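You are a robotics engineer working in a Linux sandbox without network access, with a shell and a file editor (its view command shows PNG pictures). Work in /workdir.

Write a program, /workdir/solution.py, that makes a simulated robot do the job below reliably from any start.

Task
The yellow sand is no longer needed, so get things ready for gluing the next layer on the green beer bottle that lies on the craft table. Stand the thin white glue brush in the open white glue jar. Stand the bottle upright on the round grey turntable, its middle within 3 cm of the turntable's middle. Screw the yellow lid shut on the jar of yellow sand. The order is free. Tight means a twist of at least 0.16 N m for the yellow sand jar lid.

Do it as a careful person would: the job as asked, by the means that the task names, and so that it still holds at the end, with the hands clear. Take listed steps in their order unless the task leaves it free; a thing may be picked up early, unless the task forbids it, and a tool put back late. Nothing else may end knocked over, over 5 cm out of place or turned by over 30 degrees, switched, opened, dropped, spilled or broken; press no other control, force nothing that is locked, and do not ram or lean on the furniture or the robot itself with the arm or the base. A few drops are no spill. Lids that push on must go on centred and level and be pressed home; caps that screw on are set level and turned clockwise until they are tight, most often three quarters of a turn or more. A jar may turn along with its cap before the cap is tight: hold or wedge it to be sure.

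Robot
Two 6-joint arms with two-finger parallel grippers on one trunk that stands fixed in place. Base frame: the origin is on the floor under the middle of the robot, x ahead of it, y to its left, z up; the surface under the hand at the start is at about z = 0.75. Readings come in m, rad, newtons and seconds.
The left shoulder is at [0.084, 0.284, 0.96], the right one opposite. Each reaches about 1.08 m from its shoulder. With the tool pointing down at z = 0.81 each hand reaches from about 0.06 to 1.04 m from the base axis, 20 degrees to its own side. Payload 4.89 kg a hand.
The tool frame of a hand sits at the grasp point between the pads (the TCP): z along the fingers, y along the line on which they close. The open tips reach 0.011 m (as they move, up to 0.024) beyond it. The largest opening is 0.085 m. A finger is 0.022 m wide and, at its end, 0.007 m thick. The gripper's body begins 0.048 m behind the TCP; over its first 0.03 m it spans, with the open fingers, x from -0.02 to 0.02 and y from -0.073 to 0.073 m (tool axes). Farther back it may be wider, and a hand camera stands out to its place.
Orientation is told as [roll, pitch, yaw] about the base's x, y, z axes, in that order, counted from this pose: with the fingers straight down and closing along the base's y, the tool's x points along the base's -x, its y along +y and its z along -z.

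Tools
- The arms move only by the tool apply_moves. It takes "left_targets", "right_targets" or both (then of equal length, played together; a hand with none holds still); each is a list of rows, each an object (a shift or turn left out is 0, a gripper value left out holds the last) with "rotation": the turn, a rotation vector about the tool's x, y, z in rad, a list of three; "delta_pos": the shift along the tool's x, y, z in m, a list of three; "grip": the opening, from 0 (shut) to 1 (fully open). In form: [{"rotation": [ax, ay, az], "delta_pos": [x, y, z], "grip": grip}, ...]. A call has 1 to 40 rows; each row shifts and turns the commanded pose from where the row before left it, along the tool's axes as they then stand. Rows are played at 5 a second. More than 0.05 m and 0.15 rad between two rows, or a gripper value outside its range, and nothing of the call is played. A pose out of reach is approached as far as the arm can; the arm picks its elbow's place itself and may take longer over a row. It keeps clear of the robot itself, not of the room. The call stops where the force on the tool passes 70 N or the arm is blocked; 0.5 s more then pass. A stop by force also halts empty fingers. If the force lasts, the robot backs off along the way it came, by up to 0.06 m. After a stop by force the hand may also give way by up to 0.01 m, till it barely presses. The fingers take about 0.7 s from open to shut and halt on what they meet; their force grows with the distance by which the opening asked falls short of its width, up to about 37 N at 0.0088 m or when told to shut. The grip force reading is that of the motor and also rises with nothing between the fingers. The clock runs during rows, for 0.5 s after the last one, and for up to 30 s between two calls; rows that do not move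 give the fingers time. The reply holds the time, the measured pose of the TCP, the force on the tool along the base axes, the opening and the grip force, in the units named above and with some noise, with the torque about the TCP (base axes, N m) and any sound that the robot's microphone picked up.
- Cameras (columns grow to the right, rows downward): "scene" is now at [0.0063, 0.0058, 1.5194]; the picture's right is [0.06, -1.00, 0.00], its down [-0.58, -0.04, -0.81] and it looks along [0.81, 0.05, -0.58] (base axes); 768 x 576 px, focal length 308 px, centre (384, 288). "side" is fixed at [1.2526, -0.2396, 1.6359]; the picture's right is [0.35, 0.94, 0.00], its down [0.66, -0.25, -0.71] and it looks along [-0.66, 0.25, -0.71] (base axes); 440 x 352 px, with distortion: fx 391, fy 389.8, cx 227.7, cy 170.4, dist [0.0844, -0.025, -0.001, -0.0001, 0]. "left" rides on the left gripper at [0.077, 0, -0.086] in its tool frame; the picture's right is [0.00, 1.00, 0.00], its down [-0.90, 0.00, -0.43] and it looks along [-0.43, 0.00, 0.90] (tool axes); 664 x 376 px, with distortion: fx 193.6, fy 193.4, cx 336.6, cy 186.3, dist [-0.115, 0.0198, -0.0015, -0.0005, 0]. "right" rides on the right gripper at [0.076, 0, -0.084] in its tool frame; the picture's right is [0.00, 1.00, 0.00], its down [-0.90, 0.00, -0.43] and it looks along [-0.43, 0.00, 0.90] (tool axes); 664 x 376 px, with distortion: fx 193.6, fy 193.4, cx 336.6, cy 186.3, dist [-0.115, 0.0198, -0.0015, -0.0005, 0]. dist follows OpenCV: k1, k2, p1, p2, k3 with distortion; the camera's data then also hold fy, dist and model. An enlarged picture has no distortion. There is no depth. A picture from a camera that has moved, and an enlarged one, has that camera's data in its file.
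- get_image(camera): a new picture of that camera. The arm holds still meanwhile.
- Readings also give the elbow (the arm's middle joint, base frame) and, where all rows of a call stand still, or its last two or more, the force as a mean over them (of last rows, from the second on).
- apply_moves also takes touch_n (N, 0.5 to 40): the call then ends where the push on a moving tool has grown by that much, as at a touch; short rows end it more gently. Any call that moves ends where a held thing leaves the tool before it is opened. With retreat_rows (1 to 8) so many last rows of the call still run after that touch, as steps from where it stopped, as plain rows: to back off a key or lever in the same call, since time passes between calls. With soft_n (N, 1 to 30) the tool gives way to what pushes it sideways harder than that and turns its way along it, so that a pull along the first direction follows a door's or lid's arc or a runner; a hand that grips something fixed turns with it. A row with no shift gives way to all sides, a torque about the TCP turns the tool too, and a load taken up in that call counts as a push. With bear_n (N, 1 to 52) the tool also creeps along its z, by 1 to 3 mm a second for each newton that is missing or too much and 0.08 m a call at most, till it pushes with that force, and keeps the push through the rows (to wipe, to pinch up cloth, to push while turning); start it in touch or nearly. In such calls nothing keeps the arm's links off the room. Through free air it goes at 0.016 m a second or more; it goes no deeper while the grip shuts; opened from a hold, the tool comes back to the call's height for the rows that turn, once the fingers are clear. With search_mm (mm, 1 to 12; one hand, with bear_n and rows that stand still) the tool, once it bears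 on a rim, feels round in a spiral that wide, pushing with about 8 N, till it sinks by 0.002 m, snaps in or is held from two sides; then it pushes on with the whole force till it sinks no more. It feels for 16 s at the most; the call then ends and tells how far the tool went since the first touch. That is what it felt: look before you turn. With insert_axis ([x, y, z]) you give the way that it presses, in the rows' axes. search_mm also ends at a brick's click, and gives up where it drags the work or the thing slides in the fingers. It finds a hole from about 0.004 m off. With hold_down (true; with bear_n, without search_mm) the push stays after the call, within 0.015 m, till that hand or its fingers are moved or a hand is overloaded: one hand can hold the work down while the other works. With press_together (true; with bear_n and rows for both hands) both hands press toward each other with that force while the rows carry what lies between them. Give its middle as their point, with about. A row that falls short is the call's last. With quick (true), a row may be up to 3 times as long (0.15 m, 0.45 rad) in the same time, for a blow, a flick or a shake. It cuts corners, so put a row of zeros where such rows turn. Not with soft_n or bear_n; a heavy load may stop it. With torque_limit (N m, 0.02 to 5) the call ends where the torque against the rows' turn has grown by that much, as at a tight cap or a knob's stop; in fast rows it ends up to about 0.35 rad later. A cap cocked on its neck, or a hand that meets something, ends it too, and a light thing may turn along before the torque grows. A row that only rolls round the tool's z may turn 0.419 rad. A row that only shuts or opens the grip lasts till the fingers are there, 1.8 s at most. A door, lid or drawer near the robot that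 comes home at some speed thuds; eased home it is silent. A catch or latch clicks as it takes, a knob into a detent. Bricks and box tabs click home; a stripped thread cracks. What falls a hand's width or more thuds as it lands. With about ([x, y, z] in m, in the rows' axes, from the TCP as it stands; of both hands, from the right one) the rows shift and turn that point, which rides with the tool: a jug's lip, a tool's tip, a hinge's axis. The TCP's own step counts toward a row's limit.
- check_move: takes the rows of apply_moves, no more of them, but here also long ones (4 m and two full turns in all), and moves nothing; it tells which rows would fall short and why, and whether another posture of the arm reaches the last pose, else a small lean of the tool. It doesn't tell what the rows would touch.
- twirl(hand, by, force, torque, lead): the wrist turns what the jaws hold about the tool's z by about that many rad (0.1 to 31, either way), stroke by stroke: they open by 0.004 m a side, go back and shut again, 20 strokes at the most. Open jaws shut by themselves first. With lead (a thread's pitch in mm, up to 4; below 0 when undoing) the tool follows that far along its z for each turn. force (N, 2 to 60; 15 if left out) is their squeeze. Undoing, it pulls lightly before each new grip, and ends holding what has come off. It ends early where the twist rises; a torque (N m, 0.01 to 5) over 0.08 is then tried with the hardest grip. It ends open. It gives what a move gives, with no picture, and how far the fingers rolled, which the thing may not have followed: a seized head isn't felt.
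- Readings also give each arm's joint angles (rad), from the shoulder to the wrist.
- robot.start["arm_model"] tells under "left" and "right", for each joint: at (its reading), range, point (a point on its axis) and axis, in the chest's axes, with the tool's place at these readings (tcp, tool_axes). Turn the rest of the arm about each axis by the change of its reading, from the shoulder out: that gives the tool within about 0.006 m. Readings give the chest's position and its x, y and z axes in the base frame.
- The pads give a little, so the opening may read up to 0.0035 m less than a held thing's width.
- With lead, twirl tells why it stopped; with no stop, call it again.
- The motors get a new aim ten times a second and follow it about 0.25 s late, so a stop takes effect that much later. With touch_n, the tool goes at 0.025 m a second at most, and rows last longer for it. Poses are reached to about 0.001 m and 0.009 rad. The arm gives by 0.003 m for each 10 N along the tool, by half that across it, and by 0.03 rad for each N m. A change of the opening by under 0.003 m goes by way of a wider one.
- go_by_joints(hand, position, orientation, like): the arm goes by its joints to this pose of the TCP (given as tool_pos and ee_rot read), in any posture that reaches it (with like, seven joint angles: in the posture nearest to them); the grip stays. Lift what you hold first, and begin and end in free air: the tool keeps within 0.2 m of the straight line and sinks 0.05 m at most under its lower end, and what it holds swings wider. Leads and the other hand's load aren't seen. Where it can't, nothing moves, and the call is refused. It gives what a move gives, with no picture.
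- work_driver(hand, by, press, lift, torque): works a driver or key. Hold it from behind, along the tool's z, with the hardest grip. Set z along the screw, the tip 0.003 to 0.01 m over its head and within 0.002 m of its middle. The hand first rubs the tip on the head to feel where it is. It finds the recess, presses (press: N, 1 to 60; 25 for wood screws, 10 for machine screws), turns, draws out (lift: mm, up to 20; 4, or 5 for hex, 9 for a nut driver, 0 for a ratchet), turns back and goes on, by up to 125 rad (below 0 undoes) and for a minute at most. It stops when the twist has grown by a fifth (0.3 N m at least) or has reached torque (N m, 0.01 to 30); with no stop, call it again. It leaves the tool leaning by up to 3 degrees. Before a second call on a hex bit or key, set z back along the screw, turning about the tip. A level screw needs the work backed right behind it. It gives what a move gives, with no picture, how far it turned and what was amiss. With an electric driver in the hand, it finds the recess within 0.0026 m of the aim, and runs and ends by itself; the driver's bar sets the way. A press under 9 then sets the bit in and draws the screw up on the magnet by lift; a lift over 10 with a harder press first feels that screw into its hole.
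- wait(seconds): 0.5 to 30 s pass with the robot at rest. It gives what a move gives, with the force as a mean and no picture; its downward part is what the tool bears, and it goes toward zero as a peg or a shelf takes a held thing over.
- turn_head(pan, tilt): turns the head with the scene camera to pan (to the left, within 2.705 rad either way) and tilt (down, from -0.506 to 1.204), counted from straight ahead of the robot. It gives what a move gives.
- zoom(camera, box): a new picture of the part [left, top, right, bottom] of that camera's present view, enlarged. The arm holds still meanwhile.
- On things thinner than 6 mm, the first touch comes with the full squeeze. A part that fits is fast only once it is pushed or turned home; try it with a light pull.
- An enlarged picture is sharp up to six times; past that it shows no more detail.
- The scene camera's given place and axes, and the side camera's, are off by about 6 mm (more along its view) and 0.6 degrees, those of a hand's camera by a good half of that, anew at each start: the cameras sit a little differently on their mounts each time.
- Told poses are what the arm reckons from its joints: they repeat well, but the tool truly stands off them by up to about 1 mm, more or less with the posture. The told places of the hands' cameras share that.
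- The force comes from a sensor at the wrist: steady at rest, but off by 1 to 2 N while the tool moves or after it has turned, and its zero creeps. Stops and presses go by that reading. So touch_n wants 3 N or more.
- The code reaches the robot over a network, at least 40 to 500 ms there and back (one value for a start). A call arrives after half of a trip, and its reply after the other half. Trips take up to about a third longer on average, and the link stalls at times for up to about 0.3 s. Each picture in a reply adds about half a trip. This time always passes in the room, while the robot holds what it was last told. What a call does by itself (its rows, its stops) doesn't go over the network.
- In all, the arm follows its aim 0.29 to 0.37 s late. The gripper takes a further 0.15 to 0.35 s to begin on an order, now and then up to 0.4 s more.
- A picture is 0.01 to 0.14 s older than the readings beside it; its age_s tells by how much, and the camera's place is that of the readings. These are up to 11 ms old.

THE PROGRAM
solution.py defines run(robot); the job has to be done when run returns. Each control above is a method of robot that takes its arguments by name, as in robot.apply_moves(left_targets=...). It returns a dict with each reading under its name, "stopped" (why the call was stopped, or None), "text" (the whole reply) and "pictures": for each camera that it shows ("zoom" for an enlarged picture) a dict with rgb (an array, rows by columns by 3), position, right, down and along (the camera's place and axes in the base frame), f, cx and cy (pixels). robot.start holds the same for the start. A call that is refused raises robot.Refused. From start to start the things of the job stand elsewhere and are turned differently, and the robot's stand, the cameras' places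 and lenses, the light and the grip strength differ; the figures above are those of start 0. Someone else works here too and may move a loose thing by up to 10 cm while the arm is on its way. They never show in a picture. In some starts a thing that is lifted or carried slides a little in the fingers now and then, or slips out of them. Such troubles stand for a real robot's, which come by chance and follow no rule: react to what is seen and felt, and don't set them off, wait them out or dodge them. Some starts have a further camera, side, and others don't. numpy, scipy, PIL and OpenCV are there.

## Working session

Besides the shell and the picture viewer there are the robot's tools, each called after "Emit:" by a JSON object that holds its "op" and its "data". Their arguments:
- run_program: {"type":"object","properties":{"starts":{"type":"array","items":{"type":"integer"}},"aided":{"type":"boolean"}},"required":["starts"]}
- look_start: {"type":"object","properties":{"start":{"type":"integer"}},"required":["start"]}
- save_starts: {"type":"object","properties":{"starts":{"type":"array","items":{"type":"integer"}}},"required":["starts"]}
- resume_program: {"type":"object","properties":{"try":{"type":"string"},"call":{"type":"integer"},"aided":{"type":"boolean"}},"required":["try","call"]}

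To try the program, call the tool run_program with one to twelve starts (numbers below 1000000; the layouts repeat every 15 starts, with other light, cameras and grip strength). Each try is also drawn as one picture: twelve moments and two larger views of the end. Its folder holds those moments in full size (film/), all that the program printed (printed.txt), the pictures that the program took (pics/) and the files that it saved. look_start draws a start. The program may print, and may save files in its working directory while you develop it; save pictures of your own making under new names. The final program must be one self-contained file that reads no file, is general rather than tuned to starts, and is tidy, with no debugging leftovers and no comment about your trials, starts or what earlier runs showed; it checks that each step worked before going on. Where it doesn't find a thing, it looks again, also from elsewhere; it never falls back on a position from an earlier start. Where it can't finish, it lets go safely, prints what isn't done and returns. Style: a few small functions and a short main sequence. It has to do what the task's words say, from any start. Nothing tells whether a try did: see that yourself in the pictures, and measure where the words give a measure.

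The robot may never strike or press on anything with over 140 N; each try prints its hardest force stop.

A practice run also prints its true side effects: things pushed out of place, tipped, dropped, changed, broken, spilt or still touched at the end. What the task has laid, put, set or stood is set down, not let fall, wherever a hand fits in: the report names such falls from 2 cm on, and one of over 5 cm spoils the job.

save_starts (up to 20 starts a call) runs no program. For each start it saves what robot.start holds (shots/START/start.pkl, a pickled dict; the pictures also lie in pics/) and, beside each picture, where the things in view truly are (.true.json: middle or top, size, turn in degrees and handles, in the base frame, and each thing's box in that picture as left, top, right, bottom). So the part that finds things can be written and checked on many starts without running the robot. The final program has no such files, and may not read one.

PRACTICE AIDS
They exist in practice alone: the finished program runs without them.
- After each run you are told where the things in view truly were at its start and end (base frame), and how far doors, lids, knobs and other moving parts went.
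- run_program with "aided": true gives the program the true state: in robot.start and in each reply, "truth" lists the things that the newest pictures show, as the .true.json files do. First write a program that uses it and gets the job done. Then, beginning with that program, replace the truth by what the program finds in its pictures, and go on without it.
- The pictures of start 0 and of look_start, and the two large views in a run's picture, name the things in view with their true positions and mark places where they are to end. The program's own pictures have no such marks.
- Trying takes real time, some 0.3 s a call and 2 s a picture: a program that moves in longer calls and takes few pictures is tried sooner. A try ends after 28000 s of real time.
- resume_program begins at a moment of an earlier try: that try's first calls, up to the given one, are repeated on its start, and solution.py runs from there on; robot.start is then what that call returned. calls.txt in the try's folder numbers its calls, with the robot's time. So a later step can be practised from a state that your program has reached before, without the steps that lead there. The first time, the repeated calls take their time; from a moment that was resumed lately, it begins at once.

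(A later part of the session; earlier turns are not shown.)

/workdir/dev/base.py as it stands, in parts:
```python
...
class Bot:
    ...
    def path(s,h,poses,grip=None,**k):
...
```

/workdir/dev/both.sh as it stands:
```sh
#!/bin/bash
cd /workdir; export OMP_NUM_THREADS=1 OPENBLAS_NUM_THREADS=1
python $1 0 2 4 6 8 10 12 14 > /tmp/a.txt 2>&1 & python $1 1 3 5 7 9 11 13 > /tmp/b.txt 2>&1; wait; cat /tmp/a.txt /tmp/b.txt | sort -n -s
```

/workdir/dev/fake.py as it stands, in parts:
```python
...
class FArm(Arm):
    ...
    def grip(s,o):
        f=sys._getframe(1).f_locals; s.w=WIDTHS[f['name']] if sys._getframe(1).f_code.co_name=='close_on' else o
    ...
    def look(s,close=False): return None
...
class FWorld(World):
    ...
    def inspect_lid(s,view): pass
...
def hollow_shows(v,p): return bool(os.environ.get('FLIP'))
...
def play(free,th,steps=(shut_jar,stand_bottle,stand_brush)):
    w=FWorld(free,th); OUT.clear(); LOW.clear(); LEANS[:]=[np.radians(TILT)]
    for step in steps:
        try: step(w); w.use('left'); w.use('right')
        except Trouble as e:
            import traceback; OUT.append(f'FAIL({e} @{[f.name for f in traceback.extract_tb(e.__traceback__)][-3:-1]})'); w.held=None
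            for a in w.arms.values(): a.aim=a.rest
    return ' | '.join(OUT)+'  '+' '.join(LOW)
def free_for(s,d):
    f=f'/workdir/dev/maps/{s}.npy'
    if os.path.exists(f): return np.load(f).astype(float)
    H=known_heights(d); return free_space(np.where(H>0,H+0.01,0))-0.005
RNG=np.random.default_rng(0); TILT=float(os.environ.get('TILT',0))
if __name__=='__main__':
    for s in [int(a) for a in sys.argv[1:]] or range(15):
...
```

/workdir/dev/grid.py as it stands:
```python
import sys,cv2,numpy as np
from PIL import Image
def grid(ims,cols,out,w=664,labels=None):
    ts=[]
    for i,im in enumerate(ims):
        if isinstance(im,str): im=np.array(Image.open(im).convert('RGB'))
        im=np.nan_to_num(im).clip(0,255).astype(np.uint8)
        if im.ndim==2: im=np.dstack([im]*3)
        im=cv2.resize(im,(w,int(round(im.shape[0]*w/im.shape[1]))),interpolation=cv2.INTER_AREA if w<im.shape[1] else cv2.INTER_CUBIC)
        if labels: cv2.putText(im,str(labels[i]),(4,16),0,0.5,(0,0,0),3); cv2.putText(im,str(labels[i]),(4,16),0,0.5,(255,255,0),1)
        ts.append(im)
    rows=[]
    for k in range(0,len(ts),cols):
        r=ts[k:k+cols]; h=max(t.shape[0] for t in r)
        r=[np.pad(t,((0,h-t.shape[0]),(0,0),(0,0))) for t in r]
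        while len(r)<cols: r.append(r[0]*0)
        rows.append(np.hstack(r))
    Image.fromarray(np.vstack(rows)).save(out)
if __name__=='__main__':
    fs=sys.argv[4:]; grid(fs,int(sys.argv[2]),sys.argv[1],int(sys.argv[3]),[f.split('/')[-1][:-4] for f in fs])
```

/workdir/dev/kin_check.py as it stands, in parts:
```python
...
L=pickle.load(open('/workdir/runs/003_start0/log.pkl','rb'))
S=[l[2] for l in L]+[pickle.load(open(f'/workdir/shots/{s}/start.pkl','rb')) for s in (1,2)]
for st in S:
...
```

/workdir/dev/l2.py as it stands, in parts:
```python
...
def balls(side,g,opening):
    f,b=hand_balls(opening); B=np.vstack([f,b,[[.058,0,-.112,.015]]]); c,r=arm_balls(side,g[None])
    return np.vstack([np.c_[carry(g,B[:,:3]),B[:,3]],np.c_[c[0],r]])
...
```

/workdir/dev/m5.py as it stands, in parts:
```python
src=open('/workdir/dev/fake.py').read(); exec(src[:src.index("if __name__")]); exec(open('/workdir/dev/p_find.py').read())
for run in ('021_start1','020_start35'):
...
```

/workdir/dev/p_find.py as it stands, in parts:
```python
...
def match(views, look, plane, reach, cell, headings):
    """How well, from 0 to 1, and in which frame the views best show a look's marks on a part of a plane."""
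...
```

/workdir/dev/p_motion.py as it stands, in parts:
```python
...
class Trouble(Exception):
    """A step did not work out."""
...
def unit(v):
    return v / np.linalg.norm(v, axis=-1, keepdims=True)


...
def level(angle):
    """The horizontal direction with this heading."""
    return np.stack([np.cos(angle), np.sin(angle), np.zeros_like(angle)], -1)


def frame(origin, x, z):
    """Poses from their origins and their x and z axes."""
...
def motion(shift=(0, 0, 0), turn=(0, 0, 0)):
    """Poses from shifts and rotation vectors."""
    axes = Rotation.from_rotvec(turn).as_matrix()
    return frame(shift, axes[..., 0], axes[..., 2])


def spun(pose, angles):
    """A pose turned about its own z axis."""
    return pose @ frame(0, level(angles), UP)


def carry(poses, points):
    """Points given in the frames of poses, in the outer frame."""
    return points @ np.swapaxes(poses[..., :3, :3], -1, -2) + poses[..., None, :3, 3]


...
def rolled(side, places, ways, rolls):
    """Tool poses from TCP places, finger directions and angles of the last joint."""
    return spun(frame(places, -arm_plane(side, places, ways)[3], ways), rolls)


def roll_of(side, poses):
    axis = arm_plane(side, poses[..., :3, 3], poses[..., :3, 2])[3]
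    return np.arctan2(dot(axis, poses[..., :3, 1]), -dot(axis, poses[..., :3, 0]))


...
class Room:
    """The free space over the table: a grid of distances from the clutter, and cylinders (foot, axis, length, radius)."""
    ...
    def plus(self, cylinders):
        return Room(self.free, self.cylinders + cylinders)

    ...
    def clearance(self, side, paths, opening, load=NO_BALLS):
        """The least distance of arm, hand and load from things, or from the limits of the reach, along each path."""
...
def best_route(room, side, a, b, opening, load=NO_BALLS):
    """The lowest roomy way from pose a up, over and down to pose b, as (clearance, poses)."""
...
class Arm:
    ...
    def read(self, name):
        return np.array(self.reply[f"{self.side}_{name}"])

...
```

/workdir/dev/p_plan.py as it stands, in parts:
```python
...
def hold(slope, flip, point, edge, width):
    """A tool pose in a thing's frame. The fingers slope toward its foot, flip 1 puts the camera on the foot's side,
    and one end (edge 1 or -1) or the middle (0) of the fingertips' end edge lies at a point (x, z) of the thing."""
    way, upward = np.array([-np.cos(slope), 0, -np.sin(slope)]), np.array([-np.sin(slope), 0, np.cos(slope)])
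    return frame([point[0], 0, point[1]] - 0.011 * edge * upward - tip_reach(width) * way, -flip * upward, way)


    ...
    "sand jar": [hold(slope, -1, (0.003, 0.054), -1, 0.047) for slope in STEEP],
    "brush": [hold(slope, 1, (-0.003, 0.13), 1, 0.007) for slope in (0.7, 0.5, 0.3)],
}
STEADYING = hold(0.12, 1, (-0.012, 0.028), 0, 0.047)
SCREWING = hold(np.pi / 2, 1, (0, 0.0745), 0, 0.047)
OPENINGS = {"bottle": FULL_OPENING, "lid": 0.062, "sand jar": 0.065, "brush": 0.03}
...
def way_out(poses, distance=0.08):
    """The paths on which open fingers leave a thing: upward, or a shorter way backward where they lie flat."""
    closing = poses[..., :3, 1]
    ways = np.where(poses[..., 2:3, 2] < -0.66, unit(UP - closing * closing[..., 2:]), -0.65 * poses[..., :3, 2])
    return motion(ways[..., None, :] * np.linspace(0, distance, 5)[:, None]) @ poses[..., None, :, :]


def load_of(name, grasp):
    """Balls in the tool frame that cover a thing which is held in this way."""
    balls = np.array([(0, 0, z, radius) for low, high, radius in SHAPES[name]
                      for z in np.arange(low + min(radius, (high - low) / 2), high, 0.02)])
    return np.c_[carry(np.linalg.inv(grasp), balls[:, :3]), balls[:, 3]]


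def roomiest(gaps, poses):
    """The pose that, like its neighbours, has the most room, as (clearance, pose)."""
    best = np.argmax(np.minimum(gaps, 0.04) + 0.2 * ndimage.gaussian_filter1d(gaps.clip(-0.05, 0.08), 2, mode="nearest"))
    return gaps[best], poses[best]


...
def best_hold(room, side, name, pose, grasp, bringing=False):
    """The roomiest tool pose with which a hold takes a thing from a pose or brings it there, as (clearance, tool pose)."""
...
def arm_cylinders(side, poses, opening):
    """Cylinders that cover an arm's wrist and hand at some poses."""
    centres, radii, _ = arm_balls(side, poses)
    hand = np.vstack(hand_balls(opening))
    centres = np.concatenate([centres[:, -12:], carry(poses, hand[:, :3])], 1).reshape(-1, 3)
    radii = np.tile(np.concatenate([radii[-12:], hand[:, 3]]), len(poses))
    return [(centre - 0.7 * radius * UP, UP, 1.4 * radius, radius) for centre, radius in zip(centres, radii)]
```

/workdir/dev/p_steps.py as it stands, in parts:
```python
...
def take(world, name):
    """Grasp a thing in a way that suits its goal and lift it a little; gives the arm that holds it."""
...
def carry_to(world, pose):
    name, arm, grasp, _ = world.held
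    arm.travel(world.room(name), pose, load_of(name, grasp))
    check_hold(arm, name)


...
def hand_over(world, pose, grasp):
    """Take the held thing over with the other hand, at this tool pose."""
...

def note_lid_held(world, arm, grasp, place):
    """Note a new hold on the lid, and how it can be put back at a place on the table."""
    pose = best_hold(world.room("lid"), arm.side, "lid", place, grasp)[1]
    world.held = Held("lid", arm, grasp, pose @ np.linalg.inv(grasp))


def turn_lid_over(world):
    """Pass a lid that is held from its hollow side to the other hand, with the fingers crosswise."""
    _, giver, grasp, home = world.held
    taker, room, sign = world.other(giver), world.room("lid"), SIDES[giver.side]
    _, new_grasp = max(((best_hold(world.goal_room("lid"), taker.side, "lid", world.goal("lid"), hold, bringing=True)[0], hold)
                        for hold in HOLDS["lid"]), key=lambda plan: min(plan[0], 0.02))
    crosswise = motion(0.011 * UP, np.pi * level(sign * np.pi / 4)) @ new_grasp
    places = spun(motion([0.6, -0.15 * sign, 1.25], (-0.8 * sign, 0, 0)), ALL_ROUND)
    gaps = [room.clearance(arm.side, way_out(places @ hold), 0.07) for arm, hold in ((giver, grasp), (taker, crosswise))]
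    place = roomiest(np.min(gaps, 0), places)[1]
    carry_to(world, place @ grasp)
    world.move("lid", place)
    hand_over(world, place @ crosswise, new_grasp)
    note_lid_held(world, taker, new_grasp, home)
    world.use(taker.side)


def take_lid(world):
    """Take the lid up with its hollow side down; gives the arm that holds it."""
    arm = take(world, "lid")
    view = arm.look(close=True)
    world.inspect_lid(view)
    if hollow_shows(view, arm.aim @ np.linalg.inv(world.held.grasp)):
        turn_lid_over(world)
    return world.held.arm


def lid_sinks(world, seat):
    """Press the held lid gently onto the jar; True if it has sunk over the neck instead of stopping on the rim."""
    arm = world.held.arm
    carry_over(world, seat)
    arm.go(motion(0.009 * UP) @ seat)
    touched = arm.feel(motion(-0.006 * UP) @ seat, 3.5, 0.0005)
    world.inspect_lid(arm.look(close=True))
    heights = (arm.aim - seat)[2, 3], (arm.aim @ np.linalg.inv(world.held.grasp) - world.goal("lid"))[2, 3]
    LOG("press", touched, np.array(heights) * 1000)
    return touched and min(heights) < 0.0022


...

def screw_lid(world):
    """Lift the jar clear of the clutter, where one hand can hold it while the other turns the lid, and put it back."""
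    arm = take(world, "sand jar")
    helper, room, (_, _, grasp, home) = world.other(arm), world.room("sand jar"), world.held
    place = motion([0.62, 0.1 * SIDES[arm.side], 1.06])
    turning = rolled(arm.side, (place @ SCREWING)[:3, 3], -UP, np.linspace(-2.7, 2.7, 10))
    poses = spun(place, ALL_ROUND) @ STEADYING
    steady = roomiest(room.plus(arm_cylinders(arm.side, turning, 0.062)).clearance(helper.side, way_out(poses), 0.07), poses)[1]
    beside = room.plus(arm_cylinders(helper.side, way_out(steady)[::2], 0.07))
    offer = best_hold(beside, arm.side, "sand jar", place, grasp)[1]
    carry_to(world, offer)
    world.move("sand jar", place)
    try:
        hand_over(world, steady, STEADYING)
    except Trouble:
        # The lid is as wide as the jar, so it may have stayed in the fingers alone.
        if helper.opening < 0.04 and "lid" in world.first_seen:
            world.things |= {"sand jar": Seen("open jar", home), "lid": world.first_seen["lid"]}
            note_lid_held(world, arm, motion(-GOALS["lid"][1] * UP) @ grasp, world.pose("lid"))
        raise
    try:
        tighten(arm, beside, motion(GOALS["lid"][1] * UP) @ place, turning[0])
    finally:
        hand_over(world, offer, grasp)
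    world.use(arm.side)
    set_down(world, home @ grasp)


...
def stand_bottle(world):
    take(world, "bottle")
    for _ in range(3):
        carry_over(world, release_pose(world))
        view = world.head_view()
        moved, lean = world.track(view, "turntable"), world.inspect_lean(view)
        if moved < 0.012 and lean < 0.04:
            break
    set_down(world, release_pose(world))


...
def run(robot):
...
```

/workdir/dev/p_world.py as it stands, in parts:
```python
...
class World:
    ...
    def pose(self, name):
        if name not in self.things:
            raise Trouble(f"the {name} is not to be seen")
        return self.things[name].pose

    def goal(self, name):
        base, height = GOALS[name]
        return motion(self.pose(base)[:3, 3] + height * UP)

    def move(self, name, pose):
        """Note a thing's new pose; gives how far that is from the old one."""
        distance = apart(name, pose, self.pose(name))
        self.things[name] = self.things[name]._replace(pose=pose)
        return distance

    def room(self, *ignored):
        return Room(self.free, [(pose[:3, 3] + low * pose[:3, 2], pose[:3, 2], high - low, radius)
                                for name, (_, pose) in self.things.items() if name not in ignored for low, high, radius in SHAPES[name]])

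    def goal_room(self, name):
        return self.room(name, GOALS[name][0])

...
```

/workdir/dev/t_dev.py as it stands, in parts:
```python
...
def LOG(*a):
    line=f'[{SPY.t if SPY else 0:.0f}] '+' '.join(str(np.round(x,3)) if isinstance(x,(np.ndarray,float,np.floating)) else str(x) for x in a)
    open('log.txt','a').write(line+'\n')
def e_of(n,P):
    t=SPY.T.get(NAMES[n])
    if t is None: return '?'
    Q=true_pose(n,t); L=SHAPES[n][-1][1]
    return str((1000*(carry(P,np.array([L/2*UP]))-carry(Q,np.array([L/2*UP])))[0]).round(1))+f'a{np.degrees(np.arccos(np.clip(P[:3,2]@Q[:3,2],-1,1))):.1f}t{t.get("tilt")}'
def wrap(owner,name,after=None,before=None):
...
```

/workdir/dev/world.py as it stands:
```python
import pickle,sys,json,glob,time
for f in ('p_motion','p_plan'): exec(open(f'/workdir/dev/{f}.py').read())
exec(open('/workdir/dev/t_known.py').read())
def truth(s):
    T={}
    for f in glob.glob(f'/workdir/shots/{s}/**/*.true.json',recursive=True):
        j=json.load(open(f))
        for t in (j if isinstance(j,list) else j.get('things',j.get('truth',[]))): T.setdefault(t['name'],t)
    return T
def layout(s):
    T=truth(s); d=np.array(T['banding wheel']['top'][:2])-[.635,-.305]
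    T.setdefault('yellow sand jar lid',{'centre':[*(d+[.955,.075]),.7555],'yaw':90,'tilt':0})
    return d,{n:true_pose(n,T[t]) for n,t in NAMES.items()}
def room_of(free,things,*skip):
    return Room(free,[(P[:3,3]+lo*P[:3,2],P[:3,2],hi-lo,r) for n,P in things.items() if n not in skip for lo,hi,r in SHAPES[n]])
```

```bash
cd /workdir && cat > dev/s31.py <<'EOF'
exec(open('/workdir/dev/s_common.py').read())
free=np.load('/workdir/dev/maps/'+sorted(__import__('os').listdir('/workdir/dev/maps'))[0]).astype(float)
free=np.minimum(free,free[:,::-1]); room=Room(free)
rest={s:rolled(s,np.array([0.52,0.66*SIDES[s],1.2]),-UP,0) for s in SIDES}
start=rolled('left',np.array([0.85,0.1,0.95]),-UP,0)
res=[]
cands=list(product([(0.6,0.15,1.15),(0.7,0.1,1.2),(0.7,0,1.15),(0.6,0,1.25),(0.75,-0.15,1.15)],range(45,166,30),(-60,-30,0,30),(1,-1)))
for (x,y,z),az,el,cw in cands[int(sys.argv[1])::2]:
    ax=np.cos(np.radians(el))*level(np.radians(az))+np.sin(np.radians(el))*UP
    P=spun(frame(np.array([x,y,z]),unit(np.cross(ax,UP)),ax),ALL_ROUND)
    worst=[]
    for gi,ti in ((0,0),(2,0),(4,0),(1,2),(3,4)):
        g=HOLDS['lid'][gi]; c=motion(0.011*UP,np.pi*level(cw*np.pi/4))@HOLDS['lid'][ti]
        gap,Q=roomiest(np.minimum(room.clearance('left',way_out(P@g),0.07),room.clearance('right',way_out(P@c),0.07)),P)
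        w=[gap]
        if gap>0.02:
            w.append(best_route(room,'left',start,Q@g,0.047)[0])
        if min(w)>0:
            w.append(best_route(room.plus(arm_cylinders('left',(Q@g)[None],0.047)),'right',rest['right'],way_out(Q@c)[-1],0.07)[0])
            w.append(best_route(room.plus(arm_cylinders('right',(Q@c)[None],0.047)),'left',way_out(Q@g)[-1],rest['left'],0.07)[0])
            w.append(best_route(room,'right',Q@c,rolled('right',np.array([0.85,0.05,0.95]),-UP,0),0.047)[0])
        worst.append(min(w))
        if min(w)<0: break
    print(f'{min(worst):.3f}',len(worst),x,y,z,az,el,cw,np.round(worst,3),flush=True)
EOF
export OMP_NUM_THREADS=1 OPENBLAS_NUM_THREADS=1; (python dev/s31.py 0 > /tmp/a.txt &  python dev/s31.py 1 > /tmp/b.txt; wait); cat /tmp/a.txt /tmp/b.txt | sort -k2,2nr -k1,1gr | head -20
```

```text
-0.001 1 0.6 0.15 1.15 45 -30 1 [-0.001]
-0.004 1 0.75 -0.15 1.15 105 -30 1 [-0.004]
-0.006 1 0.6 0 1.25 75 30 1 [-0.006]
-0.006 1 0.6 0.15 1.15 75 30 -1 [-0.006]
-0.006 1 0.6 0.15 1.15 75 30 1 [-0.006]
-0.006 1 0.7 0.1 1.2 45 -60 -1 [-0.006]
-0.006 1 0.7 0.1 1.2 45 -60 1 [-0.006]
-0.007 1 0.6 0.15 1.15 45 30 1 [-0.007]
-0.008 1 0.7 0 1.15 75 30 1 [-0.008]
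-0.010 1 0.6 0 1.25 105 -30 -1 [-0.01]
-0.010 1 0.6 0.15 1.15 105 30 1 [-0.01]
-0.010 1 0.6 0.15 1.15 45 -30 -1 [-0.01]
-0.010 1 0.7 0 1.15 105 -30 -1 [-0.01]
-0.013 1 0.6 0 1.25 75 -30 1 [-0.013]
-0.014 1 0.6 0.15 1.15 105 -60 1 [-0.014]
-0.015 1 0.7 0.1 1.2 75 0 1 [-0.015]
-0.015 1 0.75 -0.15 1.15 75 30 1 [-0.015]
-0.017 1 0.6 0.15 1.15 105 -30 1 [-0.017]
-0.021 1 0.7 0.1 1.2 75 -30 1 [-0.021]
-0.024 1 0.75 -0.15 1.15 105 -30 -1 [-0.024]
```

```bash
cd /workdir && cat > dev/s32.py <<'EOF'
exec(open('/workdir/dev/s_common.py').read())
free=np.load('/workdir/dev/maps/'+sorted(__import__('os').listdir('/workdir/dev/maps'))[0]).astype(float)
free=np.minimum(free,free[:,::-1]); room=Room(free)
rest={s:rolled(s,np.array([0.52,0.66*SIDES[s],1.2]),-UP,0) for s in SIDES}
start=rolled('left',np.array([0.85,0.1,0.95]),-UP,0)
for (x,y,z),az,el,cw in [((0.6,0.15,1.15),45,-30,1),((0.75,-0.15,1.15),105,-30,1),((0.6,0,1.25),75,30,1),((0.7,0.1,1.2),45,-60,1),((0.7,0.15,1.15),90,-45,1),((0.7,0.2,1.15),120,-45,1),((0.7,0.2,1.15),60,0,1),((0.7,-0.2,1.15),120,0,1),((0.7,0.3,1.15),60,0,1),((0.7,-0.3,1.15),120,0,1)]:
    ax=np.cos(np.radians(el))*level(np.radians(az))+np.sin(np.radians(el))*UP
    P=spun(frame(np.array([x,y,z]),unit(np.cross(ax,UP)),ax),ALL_ROUND)
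    print(x,y,z,az,el,cw)
    for gi,ti in ((0,0),(2,0),(4,4)):
        g=HOLDS['lid'][gi]; c=motion(0.011*UP,np.pi*level(cw*np.pi/4))@HOLDS['lid'][ti]
        gap,Q=roomiest(np.minimum(room.clearance('left',way_out(P@g),0.07),room.clearance('right',way_out(P@c),0.07)),P)
        R1=room.plus(arm_cylinders('left',(Q@g)[None],0.047)); R2=room.plus(arm_cylinders('right',(Q@c)[None],0.047))
        w=[gap,best_route(room,'left',start,Q@g,0.047)[0],R1.clearance('right',way_out(Q@c)[-1:],0.07),best_route(R1,'right',rest['right'],way_out(Q@c)[-1],0.07)[0],
        R2.clearance('left',way_out(Q@g)[-1:],0.07),best_route(R2,'left',way_out(Q@g)[-1],rest['left'],0.07)[0],best_route(room,'right',Q@c,rolled('right',np.array([0.85,0.05,0.95]),-UP,0),0.047)[0]]
        print('   ',np.round(w,3),(Q@g)[:3,2].round(2),(Q@c)[:3,2].round(2))
EOF
python dev/s32.py
```

```text
0.6 0.15 1.15 45 -30 1
    [ 0.073 -0.001  0.056  0.056  0.056 -0.229 -0.24 ] [-0.44 -0.67  0.59] [ 0.63  0.46 -0.63]
    [ 0.041  0.037  0.06   0.06   0.05  -0.083 -0.24 ] [-0.33 -0.92  0.23] [ 0.47  0.61 -0.64]
    [ 0.033  0.033  0.071  0.071  0.048  0.012 -0.24 ] [-0.33 -0.93 -0.15] [-0.13  0.69 -0.71]
0.75 -0.15 1.15 105 -30 1
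    [-0.004 -0.004  0.057  0.057 -0.004 -0.077 -0.24 ] [ 0.4  -0.75  0.53] [-0.15  0.74 -0.66]
    [-0.034 -0.015  0.06   0.06  -0.034 -0.033 -0.24 ] [ 0.66 -0.69  0.31] [-0.25  0.71 -0.65]
    [ 0.013  0.029  0.065  0.065  0.013  0.009 -0.24 ] [ 0.84 -0.36  0.41] [ 0.01  0.26 -0.97]
0.6 0 1.25 75 30 1
    [-0.006  0.    -0.006 -0.1   -0.001 -0.001 -0.24 ] [-0.04 -0.89 -0.45] [0.28 0.9  0.32]
    [-0.015  0.04  -0.015 -0.099  0.011  0.011 -0.24 ] [ 0.26 -0.88 -0.4 ] [0.27 0.91 0.32]
    [ 0.032  0.087  0.048  0.03   0.032 -0.007 -0.24 ] [ 0.47 -0.87 -0.16] [ 0.46  0.85 -0.24]
0.7 0.1 1.2 45 -60 1
    [-0.006  0.014  0.015  0.015 -0.006 -0.131 -0.24 ] [-0.17 -0.43  0.89] [ 0.29  0.18 -0.94]
    [ 0.025  0.007  0.025  0.025  0.051 -0.05  -0.24 ] [-0.21 -0.76  0.62] [ 0.16  0.33 -0.93]
    [-0.108 -0.169  0.047  0.047 -0.108 -0.129 -0.24 ] [0.14 0.24 0.96] [ 0.8  -0.21 -0.57]
0.7 0.15 1.15 90 -45 1
    [ 0.049  0.034  0.057  0.057  0.049 -0.099 -0.24 ] [-0.2  -0.69  0.69] [-0.    0.83 -0.55]
    [ 0.022  0.008  0.061  0.061  0.022 -0.032 -0.24 ] [-0.24 -0.91  0.33] [-0.17  0.76 -0.62]
    [-0.022 -0.379  0.048  0.048 -0.022 -0.333 -0.24 ] [-0.08  0.01  1.  ] [ 0.71  0.55 -0.44]
0.7 0.2 1.15 120 -45 1
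    [-0.264 -0.197 -0.192 -0.192 -0.264 -0.261 -0.24 ] [ 0.44 -0.45  0.78] [-0.19  0.56 -0.81]
    [ 0.003  0.038  0.012  0.012  0.003 -0.106 -0.24 ] [-0.11 -0.52  0.85] [-0.28  0.76 -0.59]
    [-0.018 -0.266  0.048  0.048 -0.018 -0.366 -0.24 ] [-0.13 -0.07  0.99] [ 0.31  0.87 -0.39]
0.7 0.2 1.15 60 0 1
    [ 0.041  0.04   0.057  0.057  0.046 -0.013 -0.24 ] [-0.33 -0.94 -0.06] [ 0.44  0.88 -0.19]
    [ 0.051  0.016  0.053  0.053  0.05  -0.048 -0.24 ] [-0.19 -0.9   0.39] [ 0.63  0.77 -0.12]
    [ 0.053  0.034  0.047  0.047  0.048 -0.089 -0.24 ] [-0.16 -0.71  0.68] [ 0.94  0.26 -0.22]
0.7 -0.2 1.15 120 0 1
    [-0.001  0.015 -0.001 -0.031 -0.001  0.017 -0.24 ] [ 0.65 -0.76  0.08] [-0.42  0.89 -0.18]
    [ 0.023 -0.033  0.032 -0.078  0.028 -0.106 -0.24 ] [ 0.16 -0.92  0.36] [-0.36  0.92  0.13]
    [ 0.038  0.038  0.043  0.043  0.047  0.049 -0.24 ] [ 0.97 -0.25  0.08] [-0.28  0.64 -0.71]
0.7 0.3 1.15 60 0 1
    [-0.048 -0.008  0.057  0.057 -0.048 -0.091 -0.24 ] [-0.32 -0.95  0.  ] [ 0.49  0.85 -0.2 ]
    [ 0.06   0.053  0.06   0.06   0.05  -0.08  -0.24 ] [-0.16 -0.92  0.36] [ 0.62  0.77 -0.13]
    [ 0.047  0.037  0.047  0.047  0.047 -0.136 -0.24 ] [-0.16 -0.71  0.68] [ 0.94  0.26 -0.22]
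0.7 -0.3 1.15 120 0 1
    [-0.042 -0.021 -0.042 -0.087 -0.016 -0.016 -0.24 ] [ 0.49 -0.85  0.2 ] [-0.32  0.95  0.  ]
    [-0.042 -0.003 -0.042 -0.087  0.018 -0.    -0.24 ] [ 0.44 -0.76  0.48] [-0.32  0.95  0.  ]
    [ 0.006  0.006  0.043  0.043  0.023  0.04  -0.24 ] [ 0.97 -0.25  0.08] [-0.28  0.64 -0.71]
```

```bash
cd /workdir && cat > dev/s32.py <<'EOF'
exec(open('/workdir/dev/s_common.py').read())
free=np.load('/workdir/dev/maps/'+sorted(__import__('os').listdir('/workdir/dev/maps'))[0]).astype(float)
free=np.minimum(free,free[:,::-1]); room=Room(free)
rest={s:rolled(s,np.array([0.52,0.66*SIDES[s],1.2]),-UP,0) for s in SIDES}
S=spun(motion([0.62,0.1,1.06]),np.array(np.pi+0.32))@STEADYING; print('steady roll',roll_of('right',S),S[:3,2],S[:3,0])
for side,other in (('left','right'),('right','left')):
  sign=SIDES[side]
  start=rolled(side,np.array([0.85,0.1*sign,0.85]),-UP,0)
  for r0,cw,hd,z in product((-0.35,0.35),(1,-1),(0.3,0.5),(1.1,)):
    E=spun(np.eye(4),np.array(cw*sign*np.pi/2))@hold(0,1,(-0.011,0.0055),0,0.047)
    rolls=sign*np.linspace(r0,r0-np.sign(r0)*np.pi,24)
    T=rolled(other,np.array([0.62,0.1*sign,z]),level(np.array(hd*sign)),rolls)
    P=T[0]@np.linalg.inv(E); out=[]
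    for g in HOLDS['lid']:
        O=P@g; R1=room.plus(arm_cylinders(side,O[None],0.047)); R2=room.plus(arm_cylinders(side,way_out(O)[-1:],0.07)); R3=room.plus(arm_cylinders(other,T[-1:],0.047))
        w=[best_route(room,side,start,O,0.047)[0],best_route(R1,other,rest[other],way_out(T[0])[-1],0.07)[0],R1.clearance(other,way_out(T[0]),0.07),R2.clearance(other,T,0.047),R3.clearance(side,way_out(O),0.07),best_route(R1,other,way_out(T[-1])[-1],rest[other],0.07)[0]]
        out.append(np.round(np.array(w)*1000).astype(int).tolist())
    print(side,r0,cw,hd,'lid axis',P[:3,2].round(2),out[0],out[2],out[4])
  break
EOF
python dev/s32.py
```

```text
steady roll 0.04659187598275584 [ 0.942  0.312 -0.12 ] [-0.114 -0.038 -0.993]
left -0.35 1 0.3 lid axis [-0.1   0.33  0.94] [20, 12, 13, 27, 3, 12] [21, 8, 17, 0, 6, 8] [-3, 3, 12, 2, -17, 3]
left -0.35 1 0.5 lid axis [-0.16  0.3   0.94] [20, 13, -4, -4, 3, 13] [21, 10, -4, -4, 6, 9] [21, 3, -4, -4, 3, 3]
left -0.35 -1 0.3 lid axis [-0.1   0.33  0.94] [21, 13, 14, 26, -1, 13] [20, 21, 16, 28, 5, 21] [20, 5, 6, 28, 0, 6]
left -0.35 -1 0.5 lid axis [-0.16  0.3   0.94] [21, 18, -4, -4, -1, 18] [20, 19, -4, -4, 5, 19] [20, 5, -4, -4, 0, 5]
left 0.35 1 0.3 lid axis [ 0.1  -0.33  0.94] [21, 22, 14, 26, -1, 22] [20, 10, 16, 28, 5, 10] [20, 4, 6, 28, 0, 5]
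left 0.35 1 0.5 lid axis [ 0.16 -0.3   0.94] [21, 20, -4, -4, -1, 20] [20, 16, -4, -4, 5, 16] [20, 4, -4, -4, 0, 4]
left 0.35 -1 0.3 lid axis [ 0.1  -0.33  0.94] [20, 14, 13, 27, 3, 14] [16, 6, 17, 0, -347, 6] [-289, 2, 12, 2, -667, 2]
left 0.35 -1 0.5 lid axis [ 0.16 -0.3   0.94] [20, 14, -4, -4, -86, 14] [-145, 10, -4, -4, -535, 10] [-481, 3, -4, -4, -879, 3]
```

```bash
cd /workdir && python - <<'EOF'
def sub(p,old,new):
    s=open(p).read(); assert s.count(old)==1,(p,old); open(p,'w').write(s.replace(old,new))
old=open('dev/p_steps.py').read()
a=old.index('def note_lid_held'); b=old.index('def lid_sinks')
sub('dev/p_steps.py',old[a:b],'''def turn_lid_over(world):
    """Let the other hand take the held lid by its edge, roll it over and hand it back."""
    _, arm, grasp, _ = world.held
    helper, sign = world.other(arm), SIDES[arm.side]
    roll = rolled(helper.side, np.array([0.65, 0.1 * sign, 1.1]), level(0.3 * sign), sign * np.linspace(0.35, 0.35 - np.pi, 24))
    edgewise = motion(turn=sign * np.pi / 2 * UP) @ EDGEWISE
    place = roll[0] @ np.linalg.inv(edgewise)
    carry_to(world, place @ grasp)
    world.move("lid", place)
    hand_over(world, roll[0], edgewise)
    helper.run(roll)
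    hand_over(world, place @ grasp, grasp)
    world.use(arm.side)


def take_lid(world):
    """Take the lid up with its hollow side down; gives the arm that holds it."""
    arm = take(world, "lid")
    view = arm.look(close=True)
    world.inspect_lid(view)
    if hollow_shows(view, arm.aim @ np.linalg.inv(world.held.grasp)):
        turn_lid_over(world)
    return arm


''')
sub('dev/p_plan.py','''SCREWING =''','''EDGEWISE = hold(0, 1, (-0.009, 0.0055), 0, 0.047)
SCREWING =''')
sub('dev/p_steps.py','''        # The lid is as wide as the jar, so it may have stayed in the fingers alone.
        if helper.opening < 0.04 and "lid" in world.first_seen:
            world.things |= {"sand jar": Seen("open jar", home), "lid": world.first_seen["lid"]}
            note_lid_held(world, arm, motion(-GOALS["lid"][1] * UP) @ grasp, world.pose("lid"))
        raise
''','''        if helper.opening < 0.04 and "lid" in world.first_seen:
            note_lid_alone(world)
        raise
''')
sub('dev/p_steps.py','''def screw_lid(''','''def note_lid_alone(world):
    """The lid is as wide as the jar and has stayed in the fingers without it: it is to go back on the table."""
    _, arm, grasp, home = world.held
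    world.things |= {"sand jar": Seen("open jar", home), "lid": world.first_seen["lid"]}
    grasp = motion(-GOALS["lid"][1] * UP) @ grasp
    back = best_hold(world.room("lid"), arm.side, "lid", world.pose("lid"), grasp)[1]
    world.held = Held("lid", arm, grasp, back @ np.linalg.inv(grasp))


def screw_lid(''')
EOF
export STEPS=shut_jar FLIP=1; time dev/both.sh dev/fake.py 2>&1 | cut -c1-220 | tail -20
```

```text
0 lid l1 13/56 az48 | san l0 48/44 az54  carry_to<carry_over:10
1 lid l2 57/46 az-54 | san r0 34/31 az54  carry_to<carry_over:11
2 lid l1 40/64 az-96 | san l0 59/59 az-102  carry_to<carry_over:10
3 lid l1 57/31 az102 | san l0 26/24 az96  carry_to<carry_over:10 carry_to<carry_over:8
4 lid l0 39/43 az-114 | san l0 34/29 az-114  carry_to<carry_over:10 carry_to<carry_over:11
5 lid l1 58/41 az-108 | san l0 38/33 az-96  carry_to<carry_over:10 carry_to<carry_over:11
6 lid l1 55/36 az-66 | san l0 39/36 az108  carry_to<carry_over:10
7 lid l2 58/44 az-36 | san r1 58/58 az42  carry_to<carry_over:11
8 lid l2 41/40 az-42 | san r1 35/35 az72  carry_to<carry_over:11
9 lid l2 57/26 az24 | san l0 17/15 az138  carry_to<carry_over:11 carry_to<carry_over:5
10 lid l0 30/30 az-60 | san l0 20/19 az-162  carry_to<carry_over:10
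11 lid l3 26/76 az-78 | san l0 68/68 az-84  hand_over<turn_lid_over:8 park<use:8 carry_to<carry_over:11
12 lid r0 40/35 az102 | san l0 32/29 az102  carry_to<carry_over:10
13 lid l1 19/38 az54 | san r0 37/37 az60  carry_to<carry_over:10
14 lid l1 12/42 az48 | san l0 41/41 az48  carry_to<carry_over:10
real	1m31.097s
user	2m49.227s
sys	0m1.593s
```

```bash
cd /workdir && cat > dev/f_mc.py <<'EOF'
src=open('/workdir/dev/fake.py').read(); exec(src[:src.index("if __name__")])
NAME=os.environ.get('NAME','bottle'); N=int(os.environ.get('N',6)); STEP={'bottle':stand_bottle,'brush':stand_brush,'lid':put_lid_on}[NAME]
for s in [int(a) for a in sys.argv[1:]]:
    rng=np.random.default_rng(s); d,th=layout(s); free=free_for(s,d); L=SHAPES[NAME][-1][1]; k=0; res=[]
    while k<N:
        t2=dict(th); c=carry(th[NAME],np.array([L/2*UP]))[0]; r=0.1*np.sqrt(rng.uniform())*level(np.array(rng.uniform(0,6.28))); a=rng.uniform(-1,1)*(0.9 if NAME=='bottle' else 3.14)
        P=motion(c+r)@motion(turn=a*UP)@motion(-c)@th[NAME]; t2[NAME]=P
        if NAME=='brush': t2['bottle']=motion(th['turntable'][:3,3]+0.062*UP)
        w=FWorld(free,t2); balls=load_of(NAME,np.linalg.inv(P))
        if (w.room(NAME).gap(balls[:,:3])-balls[:,3]).min()<-0.005 or (c+r)[0]<0.48+d[0]: continue
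        k+=1; out=play(free,t2,[STEP])
        res.append('ok' if 'FAIL' not in out else f'[{(r[:2]*100).round()} {np.degrees(a):.0f} {out[out.index("FAIL")+5:][:28]}]')
    print(s,' '.join(res),flush=True)
EOF
unset STEPS FLIP; for n in bottle brush lid; do echo $n; NAME=$n dev/both.sh dev/f_mc.py | cut -c1-260; done
```

```text
bottle
0 ok ok ok ok ok ok
1 ok ok ok ok ok ok
2 ok ok ok ok ok ok
3 ok ok ok ok ok ok
4 ok ok ok ok ok ok
5 ok ok ok ok ok ok
6 ok ok ok ok ok ok
7 ok ok ok ok ok ok
8 ok ok ok ok ok [[1. 8.] -38 no arm can take the bottle t]
9 ok ok ok ok ok ok
10 ok ok ok ok ok ok
11 ok ok ok ok ok ok
12 ok [[-8.  5.] -29 no arm can take the bottle t] ok ok ok ok
13 ok ok ok ok ok ok
14 ok ok ok [[-0. -8.] -45 no arm can take the bottle t] ok ok
brush
0 ok ok ok [[-5.  3.] -170 no arm can take the brush to] [[-6.  5.] 179 no arm can take the brush to] [[-4. -9.] 54 no arm can take the brush to]
1 [[-4.  9.] -28 no arm can take the brush to] [[-8.  5.] 18 no arm can take the brush to] ok ok [[-5.  1.] 173 no arm can take the brush to] ok
2 [[-2.  5.] 113 no arm can take the brush to] ok ok ok [[-6. -4.] 130 no arm can take the brush to] ok
3 [[0. 3.] 108 no arm can take the brush to] ok ok ok ok ok
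4 [[-10.  -1.] 171 no arm can take the brush to] ok ok [[ 2. -6.] 174 no arm can take the brush to] ok ok
5 [[5. 2.] -42 no arm can take the brush to] ok ok ok ok [[-2.  4.] 108 no arm can take the brush to]
6 [[-4.  7.] 65 no arm can take the brush to] [[3. 1.] 126 no arm can take the brush to] ok ok ok [[-9.  3.] 14 no arm can take the brush to]
7 [[-1.  5.] 134 no arm can take the brush to] ok ok ok [[-7. -7.] 5 no arm can take the brush to] ok
8 ok ok [[1. 4.] 113 no arm can take the brush to] ok ok ok
9 ok ok ok ok ok ok
10 [[3. 9.] 118 no arm can take the brush to] ok ok [[-3.  9.] 169 no arm can take the brush to] [[-4.  7.] 64 no arm can take the brush to] ok
11 [[-4.  0.] 37 no arm can take the brush to] ok ok ok ok ok
12 ok ok [[-7.  1.] 154 no arm can take the brush to] ok ok [[-8.  5.] -101 no arm can take the brush to]
13 ok [[-2. 10.] 113 no arm can take the brush to] [[-3.  1.] 114 no arm can take the brush to] [[-7. -2.] -161 no arm can take the brush to] ok ok
14 [[-6.  7.] 73 no arm can take the brush to] [[-6. -7.] 17 no arm can take the brush to] [[-2. -9.] -12 no arm can take the brush to] ok ok ok
lid
0 ok ok ok ok ok ok
1 ok ok ok ok ok ok
2 ok ok ok ok ok ok
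3 ok ok ok ok ok ok
4 ok ok ok ok ok ok
5 ok ok ok ok ok ok
6 ok ok ok ok ok ok
7 ok ok ok ok ok ok
8 ok [[ 6. -6.] -39 no arm can take the lid to i] ok ok ok ok
9 ok ok ok ok ok ok
10 ok ok ok ok ok ok
11 ok ok ok ok ok ok
12 ok ok ok ok ok ok
13 ok ok ok ok ok ok
14 ok ok ok ok ok ok
```

```bash
cd /workdir && cat > dev/f_mc2.py <<'EOF'
src=open('/workdir/dev/fake.py').read(); exec(src[:src.index("if __name__")])
NAME='brush'; N=8
C=[(fl,sl,pt) for fl in (1,-1) for sl in (0.7,0.5,0.3,0.1) for pt in (0.13,0.165,0.11)]
H=[hold(sl,fl,(-0.003,pt),1,0.007) for fl,sl,pt in C]
R=[]
for s in [int(a) for a in sys.argv[1:]]:
    rng=np.random.default_rng(s); d,th=layout(s); free=free_for(s,d); L=SHAPES[NAME][-1][1]; k=0; res=[]
    t2=dict(th); t2['bottle']=motion(th['turntable'][:3,3]+0.062*UP); w=FWorld(free,t2)
    B=np.array([[best_hold(w.goal_room(NAME),side,NAME,w.goal(NAME),h,True)[0] for h in H] for side in SIDES])
    while k<N:
        c=carry(th[NAME],np.array([L/2*UP]))[0]; r=0.1*np.sqrt(rng.uniform())*level(np.array(rng.uniform(0,6.28))); a=rng.uniform(-1,1)*(3.14 if k%2 else 0.3)
        P=motion(c+r)@motion(turn=a*UP)@motion(-c)@th[NAME]; balls=load_of(NAME,np.linalg.inv(P))
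        if (w.room(NAME).gap(balls[:,:3])-balls[:,3]).min()<-0.005 or (c+r)[0]<0.48+d[0]: continue
        k+=1
        A=np.array([[best_hold(w.room(NAME),side,NAME,P,h)[0] for h in H] for side in SIDES])
        R.append((s,k%2,r,a,A,B,(w.room(NAME).gap(balls[:,:3])-balls[:,3]).min()))
pickle.dump((C,R),open(f'/tmp/mc2_{sys.argv[1]}.pkl','wb'))
EOF
dev/both.sh dev/f_mc2.py; python - <<'EOF'
import pickle,numpy as np
C,R=pickle.load(open('/tmp/mc2_0.pkl','rb')); R+=pickle.load(open('/tmp/mc2_1.pkl','rb'))[1]
A=np.array([r[4] for r in R]); B=np.array([r[5] for r in R]); small=np.array([r[1]==1 for r in R]); near=np.array([r[6] for r in R])
ok=(np.minimum(A,B)>0).any(1)
for i,c in enumerate(C): print(c,'pick %.2f place %.2f both %.2f'%((A[:,:,i]>0).any(1).mean(),(B[:,:,i]>0).any(1).mean(),ok[:,i].mean()))
cur=[i for i,c in enumerate(C) if c[0]==1 and c[1]>0.2 and c[2]==0.13]
def rate(ix): o=ok[:,ix].any(1); return o[small].mean().round(2),o[~small].mean().round(2),o[near>0.02].mean().round(2)
print('cur',rate(cur))
for _ in range(5):
    b=max(range(len(C)),key=lambda i:ok[:,cur+[i]].any(1).mean()); cur.append(b); print(C[b],rate(cur))
cur=[i for i,c in enumerate(C) if c[0]==1]; print('flip1 all',rate(cur)); print('all',rate(list(range(len(C)))))
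EOF
```

```text
(1, 0.7, 0.13) pick 0.59 place 1.00 both 0.59
(1, 0.7, 0.165) pick 0.57 place 1.00 both 0.57
(1, 0.7, 0.11) pick 0.59 place 1.00 both 0.59
(1, 0.5, 0.13) pick 0.69 place 1.00 both 0.69
(1, 0.5, 0.165) pick 0.65 place 1.00 both 0.65
(1, 0.5, 0.11) pick 0.66 place 1.00 both 0.66
(1, 0.3, 0.13) pick 0.71 place 1.00 both 0.71
(1, 0.3, 0.165) pick 0.72 place 1.00 both 0.72
(1, 0.3, 0.11) pick 0.64 place 1.00 both 0.64
(1, 0.1, 0.13) pick 0.69 place 1.00 both 0.52
(1, 0.1, 0.165) pick 0.76 place 1.00 both 0.76
(1, 0.1, 0.11) pick 0.67 place 1.00 both 0.51
(-1, 0.7, 0.13) pick 0.56 place 1.00 both 0.56
(-1, 0.7, 0.165) pick 0.57 place 1.00 both 0.57
(-1, 0.7, 0.11) pick 0.53 place 1.00 both 0.53
(-1, 0.5, 0.13) pick 0.64 place 1.00 both 0.64
(-1, 0.5, 0.165) pick 0.62 place 1.00 both 0.62
(-1, 0.5, 0.11) pick 0.62 place 1.00 both 0.62
(-1, 0.3, 0.13) pick 0.66 place 1.00 both 0.66
(-1, 0.3, 0.165) pick 0.68 place 1.00 both 0.68
(-1, 0.3, 0.11) pick 0.58 place 1.00 both 0.58
(-1, 0.1, 0.13) pick 0.63 place 1.00 both 0.63
(-1, 0.1, 0.165) pick 0.73 place 1.00 both 0.73
(-1, 0.1, 0.11) pick 0.62 place 1.00 both 0.62
cur (np.float64(0.85), np.float64(0.72), np.float64(0.94))
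(1, 0.7, 0.165) (np.float64(0.9), np.float64(0.77), np.float64(0.96))
(1, 0.1, 0.11) (np.float64(0.92), np.float64(0.82), np.float64(0.96))
(1, 0.3, 0.11) (np.float64(0.92), np.float64(0.85), np.float64(0.96))
(-1, 0.1, 0.11) (np.float64(0.92), np.float64(0.87), np.float64(0.96))
(1, 0.7, 0.13) (np.float64(0.92), np.float64(0.87), np.float64(0.96))
flip1 all (np.float64(0.92), np.float64(0.85), np.float64(0.96))
all (np.float64(0.92), np.float64(0.87), np.float64(0.96))
```

```bash
cd /workdir && python - <<'EOF'
def sub(p,old,new):
    s=open(p).read(); assert s.count(old)==1,(p,old); open(p,'w').write(s.replace(old,new))
sub('dev/p_plan.py','"brush": [hold(slope, 1, (-0.003, 0.13), 1, 0.007) for slope in (0.7, 0.5, 0.3)],','"brush": [hold(slope, 1, (-0.003, z), 1, 0.007) for z in (0.13, 0.16, 0.11) for slope in (0.7, 0.5, 0.3)],')
EOF
cat > dev/t_pert2.py <<'EOF'

# injected troubles
REAL=[(json_pos) for json_pos in @REAL@]
MODE=[None]; DROPPED=set(); RNG=[None]
wrap(G,'hollow_shows',lambda r,v,p: LOG('hollow',r,match([v],HOLLOW,p,0.004,0.0005,[0.0])[0],'true tilt',SPY.T[NAMES['lid']].get('tilt')))
wrap(G,'hand_over',lambda r,w,p,g: LOG('handed',w.held.name,e_of(w.held.name,w.held.arm.aim@np.linalg.inv(w.held.grasp)),[a.read('force').round(1) for a in w.arms.values()]))
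_take_lid=take_lid
def take_lid(w):
    if MODE[0]=='flip' and 'flip' not in DROPPED:
        DROPPED.add('flip'); arm=take(w,'lid'); w.inspect_lid(arm.look(close=True)); LOG('PERT flip'); turn_lid_over(w); raise Trouble('flipped for a test')
    return _take_lid(w)
_carry_to=carry_to
def carry_to(w,pose):
    name,arm,grasp,_=w.held
    if MODE[0]=='drop' and name not in DROPPED and name!='sand jar':
        DROPPED.add(name); poses=best_route(w.room(name),arm.side,arm.aim,pose,arm.opening,load_of(name,grasp))[1]
        n=min(int(RNG[0].integers(4,14)),len(poses)); arm.run(poses[:n]); LOG('PERT drop',name,arm.aim[:3,3]); arm.grip(min(arm.opening+0.009,0.085)); w.robot.wait(seconds=1); w.held=None; raise Trouble('dropped for a test')
    return _carry_to(w,pose)
_run0=run
def run(robot):
    p=robot.start['pictures']['left']['position']; key=int(abs(p[0]*1e4+p[1]*3e4)); RNG[0]=np.random.default_rng(key)
    MODE[0]=min(REAL,key=lambda r:np.linalg.norm(np.array(r[0])-p))[1]
    if MODE[0]=='flip': del STEPS[1:]
    LOG('PERT mode',MODE[0]); _run0(robot)
EOF
ls shots | tr '\n' ' '
```

```text
0 1 10 11 12 13 14 2 3 4 5 6 7 8 9 
```

Emit:
{"op": "save_starts", "data": {"starts": [100,104,87,88,89,90,91,92,93,94,95,96]}}

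```text
shots/100: start.pkl, pics/000_scene.true.json, pics/000_right.true.json, pics/000_left.true.json, pics/000_side.true.json
shots/104: start.pkl, pics/000_scene.true.json, pics/000_right.true.json, pics/000_left.true.json, pics/000_side.true.json
shots/87: start.pkl, pics/000_scene.true.json, pics/000_right.true.json, pics/000_left.true.json, pics/000_side.true.json
shots/88: start.pkl, pics/000_scene.true.json, pics/000_right.true.json, pics/000_left.true.json, pics/000_side.true.json
shots/89: start.pkl, pics/000_scene.true.json, pics/000_right.true.json, pics/000_left.true.json, pics/000_side.true.json
shots/90: start.pkl, pics/000_scene.true.json, pics/000_right.true.json, pics/000_left.true.json, pics/000_side.true.json
shots/91: start.pkl, pics/000_scene.true.json, pics/000_right.true.json, pics/000_left.true.json, pics/000_side.true.json
shots/92: start.pkl, pics/000_scene.true.json, pics/000_right.true.json, pics/000_left.true.json, pics/000_side.true.json
shots/93: start.pkl, pics/000_scene.true.json, pics/000_right.true.json, pics/000_left.true.json, pics/000_side.true.json
shots/94: start.pkl, pics/000_scene.true.json, pics/000_right.true.json, pics/000_left.true.json, pics/000_side.true.json
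shots/95: start.pkl, pics/000_scene.true.json, pics/000_right.true.json, pics/000_left.true.json, pics/000_side.true.json
shots/96: start.pkl, pics/000_scene.true.json, pics/000_right.true.json, pics/000_left.true.json, pics/000_side.true.json
```

Emit:
{"op": "save_starts", "data": {"starts": [86]}}

```text
shots/86: start.pkl, pics/000_scene.true.json, pics/000_right.true.json, pics/000_left.true.json, pics/000_side.true.json
```

```bash
cd /workdir && cat > dev/mk_pert.py <<'EOF'
import pickle,sys
modes=dict(a.split(':') for a in sys.argv[1:])
R=[([round(float(x),4) for x in pickle.load(open(f'/workdir/shots/{s}/start.pkl','rb'))['pictures']['left']['position']],m) for s,m in modes.items()]
open('/workdir/dev/t_pert2g.py','w').write(open('/workdir/dev/t_pert2.py').read().replace('@REAL@',repr(R))); print(R)
EOF
sleep 20; python dev/mk_pert.py 100:real 86:flip 87:flip 91:flip 89:drop 90:drop 92:drop && cat > dev/build.sh <<'EOF'
#!/bin/bash
cd /workdir/dev
P="p_motion.py p_view.py p_find.py p_plan.py p_world.py p_steps.py"
if [ "$1" = final ]; then cat $P | grep -v '^ *LOG(' > ../solution.py; else cat $P t_known.py t_spy.py t_dev.py ${2:-} > ../solution.py; fi
python -c "import ast;ast.parse(open('/workdir/solution.py').read())"; wc -l ../solution.py
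EOF
sed -i 's/^_run0=run$/_run0=_run/; s/^def run(robot):$/def _run(robot):/' dev/t_pert2.py && python dev/mk_pert.py 100:real 86:flip 87:flip 91:flip 89:drop 90:drop 92:drop >/dev/null && dev/build.sh dev t_pert2g.py && python -c "
import sys; sys.path.insert(0,'/workdir'); import solution; print('ok')"; tail -8 solution.py
```

```text
[([0.5547, 0.4574, 1.186], 'real'), ([0.4404, 0.3263, 1.1662], 'flip'), ([0.4421, 0.2106, 1.1904], 'flip'), ([0.4176, 0.2639, 1.1816], 'flip'), ([0.5164, 0.3431, 1.2069], 'drop'), ([0.5155, 0.3709, 1.1823], 'drop'), ([0.5449, 0.3011, 1.1957], 'drop')]
1163 ../solution.py
ok
        n=min(int(RNG[0].integers(4,14)),len(poses)); arm.run(poses[:n]); LOG('PERT drop',name,arm.aim[:3,3]); arm.grip(min(arm.opening+0.009,0.085)); w.robot.wait(seconds=1); w.held=None; raise Trouble('dropped for a test')
    return _carry_to(w,pose)
_run0=_run
def _run(robot):
    p=robot.start['pictures']['left']['position']; key=int(abs(p[0]*1e4+p[1]*3e4)); RNG[0]=np.random.default_rng(key)
    MODE[0]=min(REAL,key=lambda r:np.linalg.norm(np.array(r[0])-p))[1]
    if MODE[0]=='flip': del STEPS[1:]
    LOG('PERT mode',MODE[0]); _run0(robot)
```

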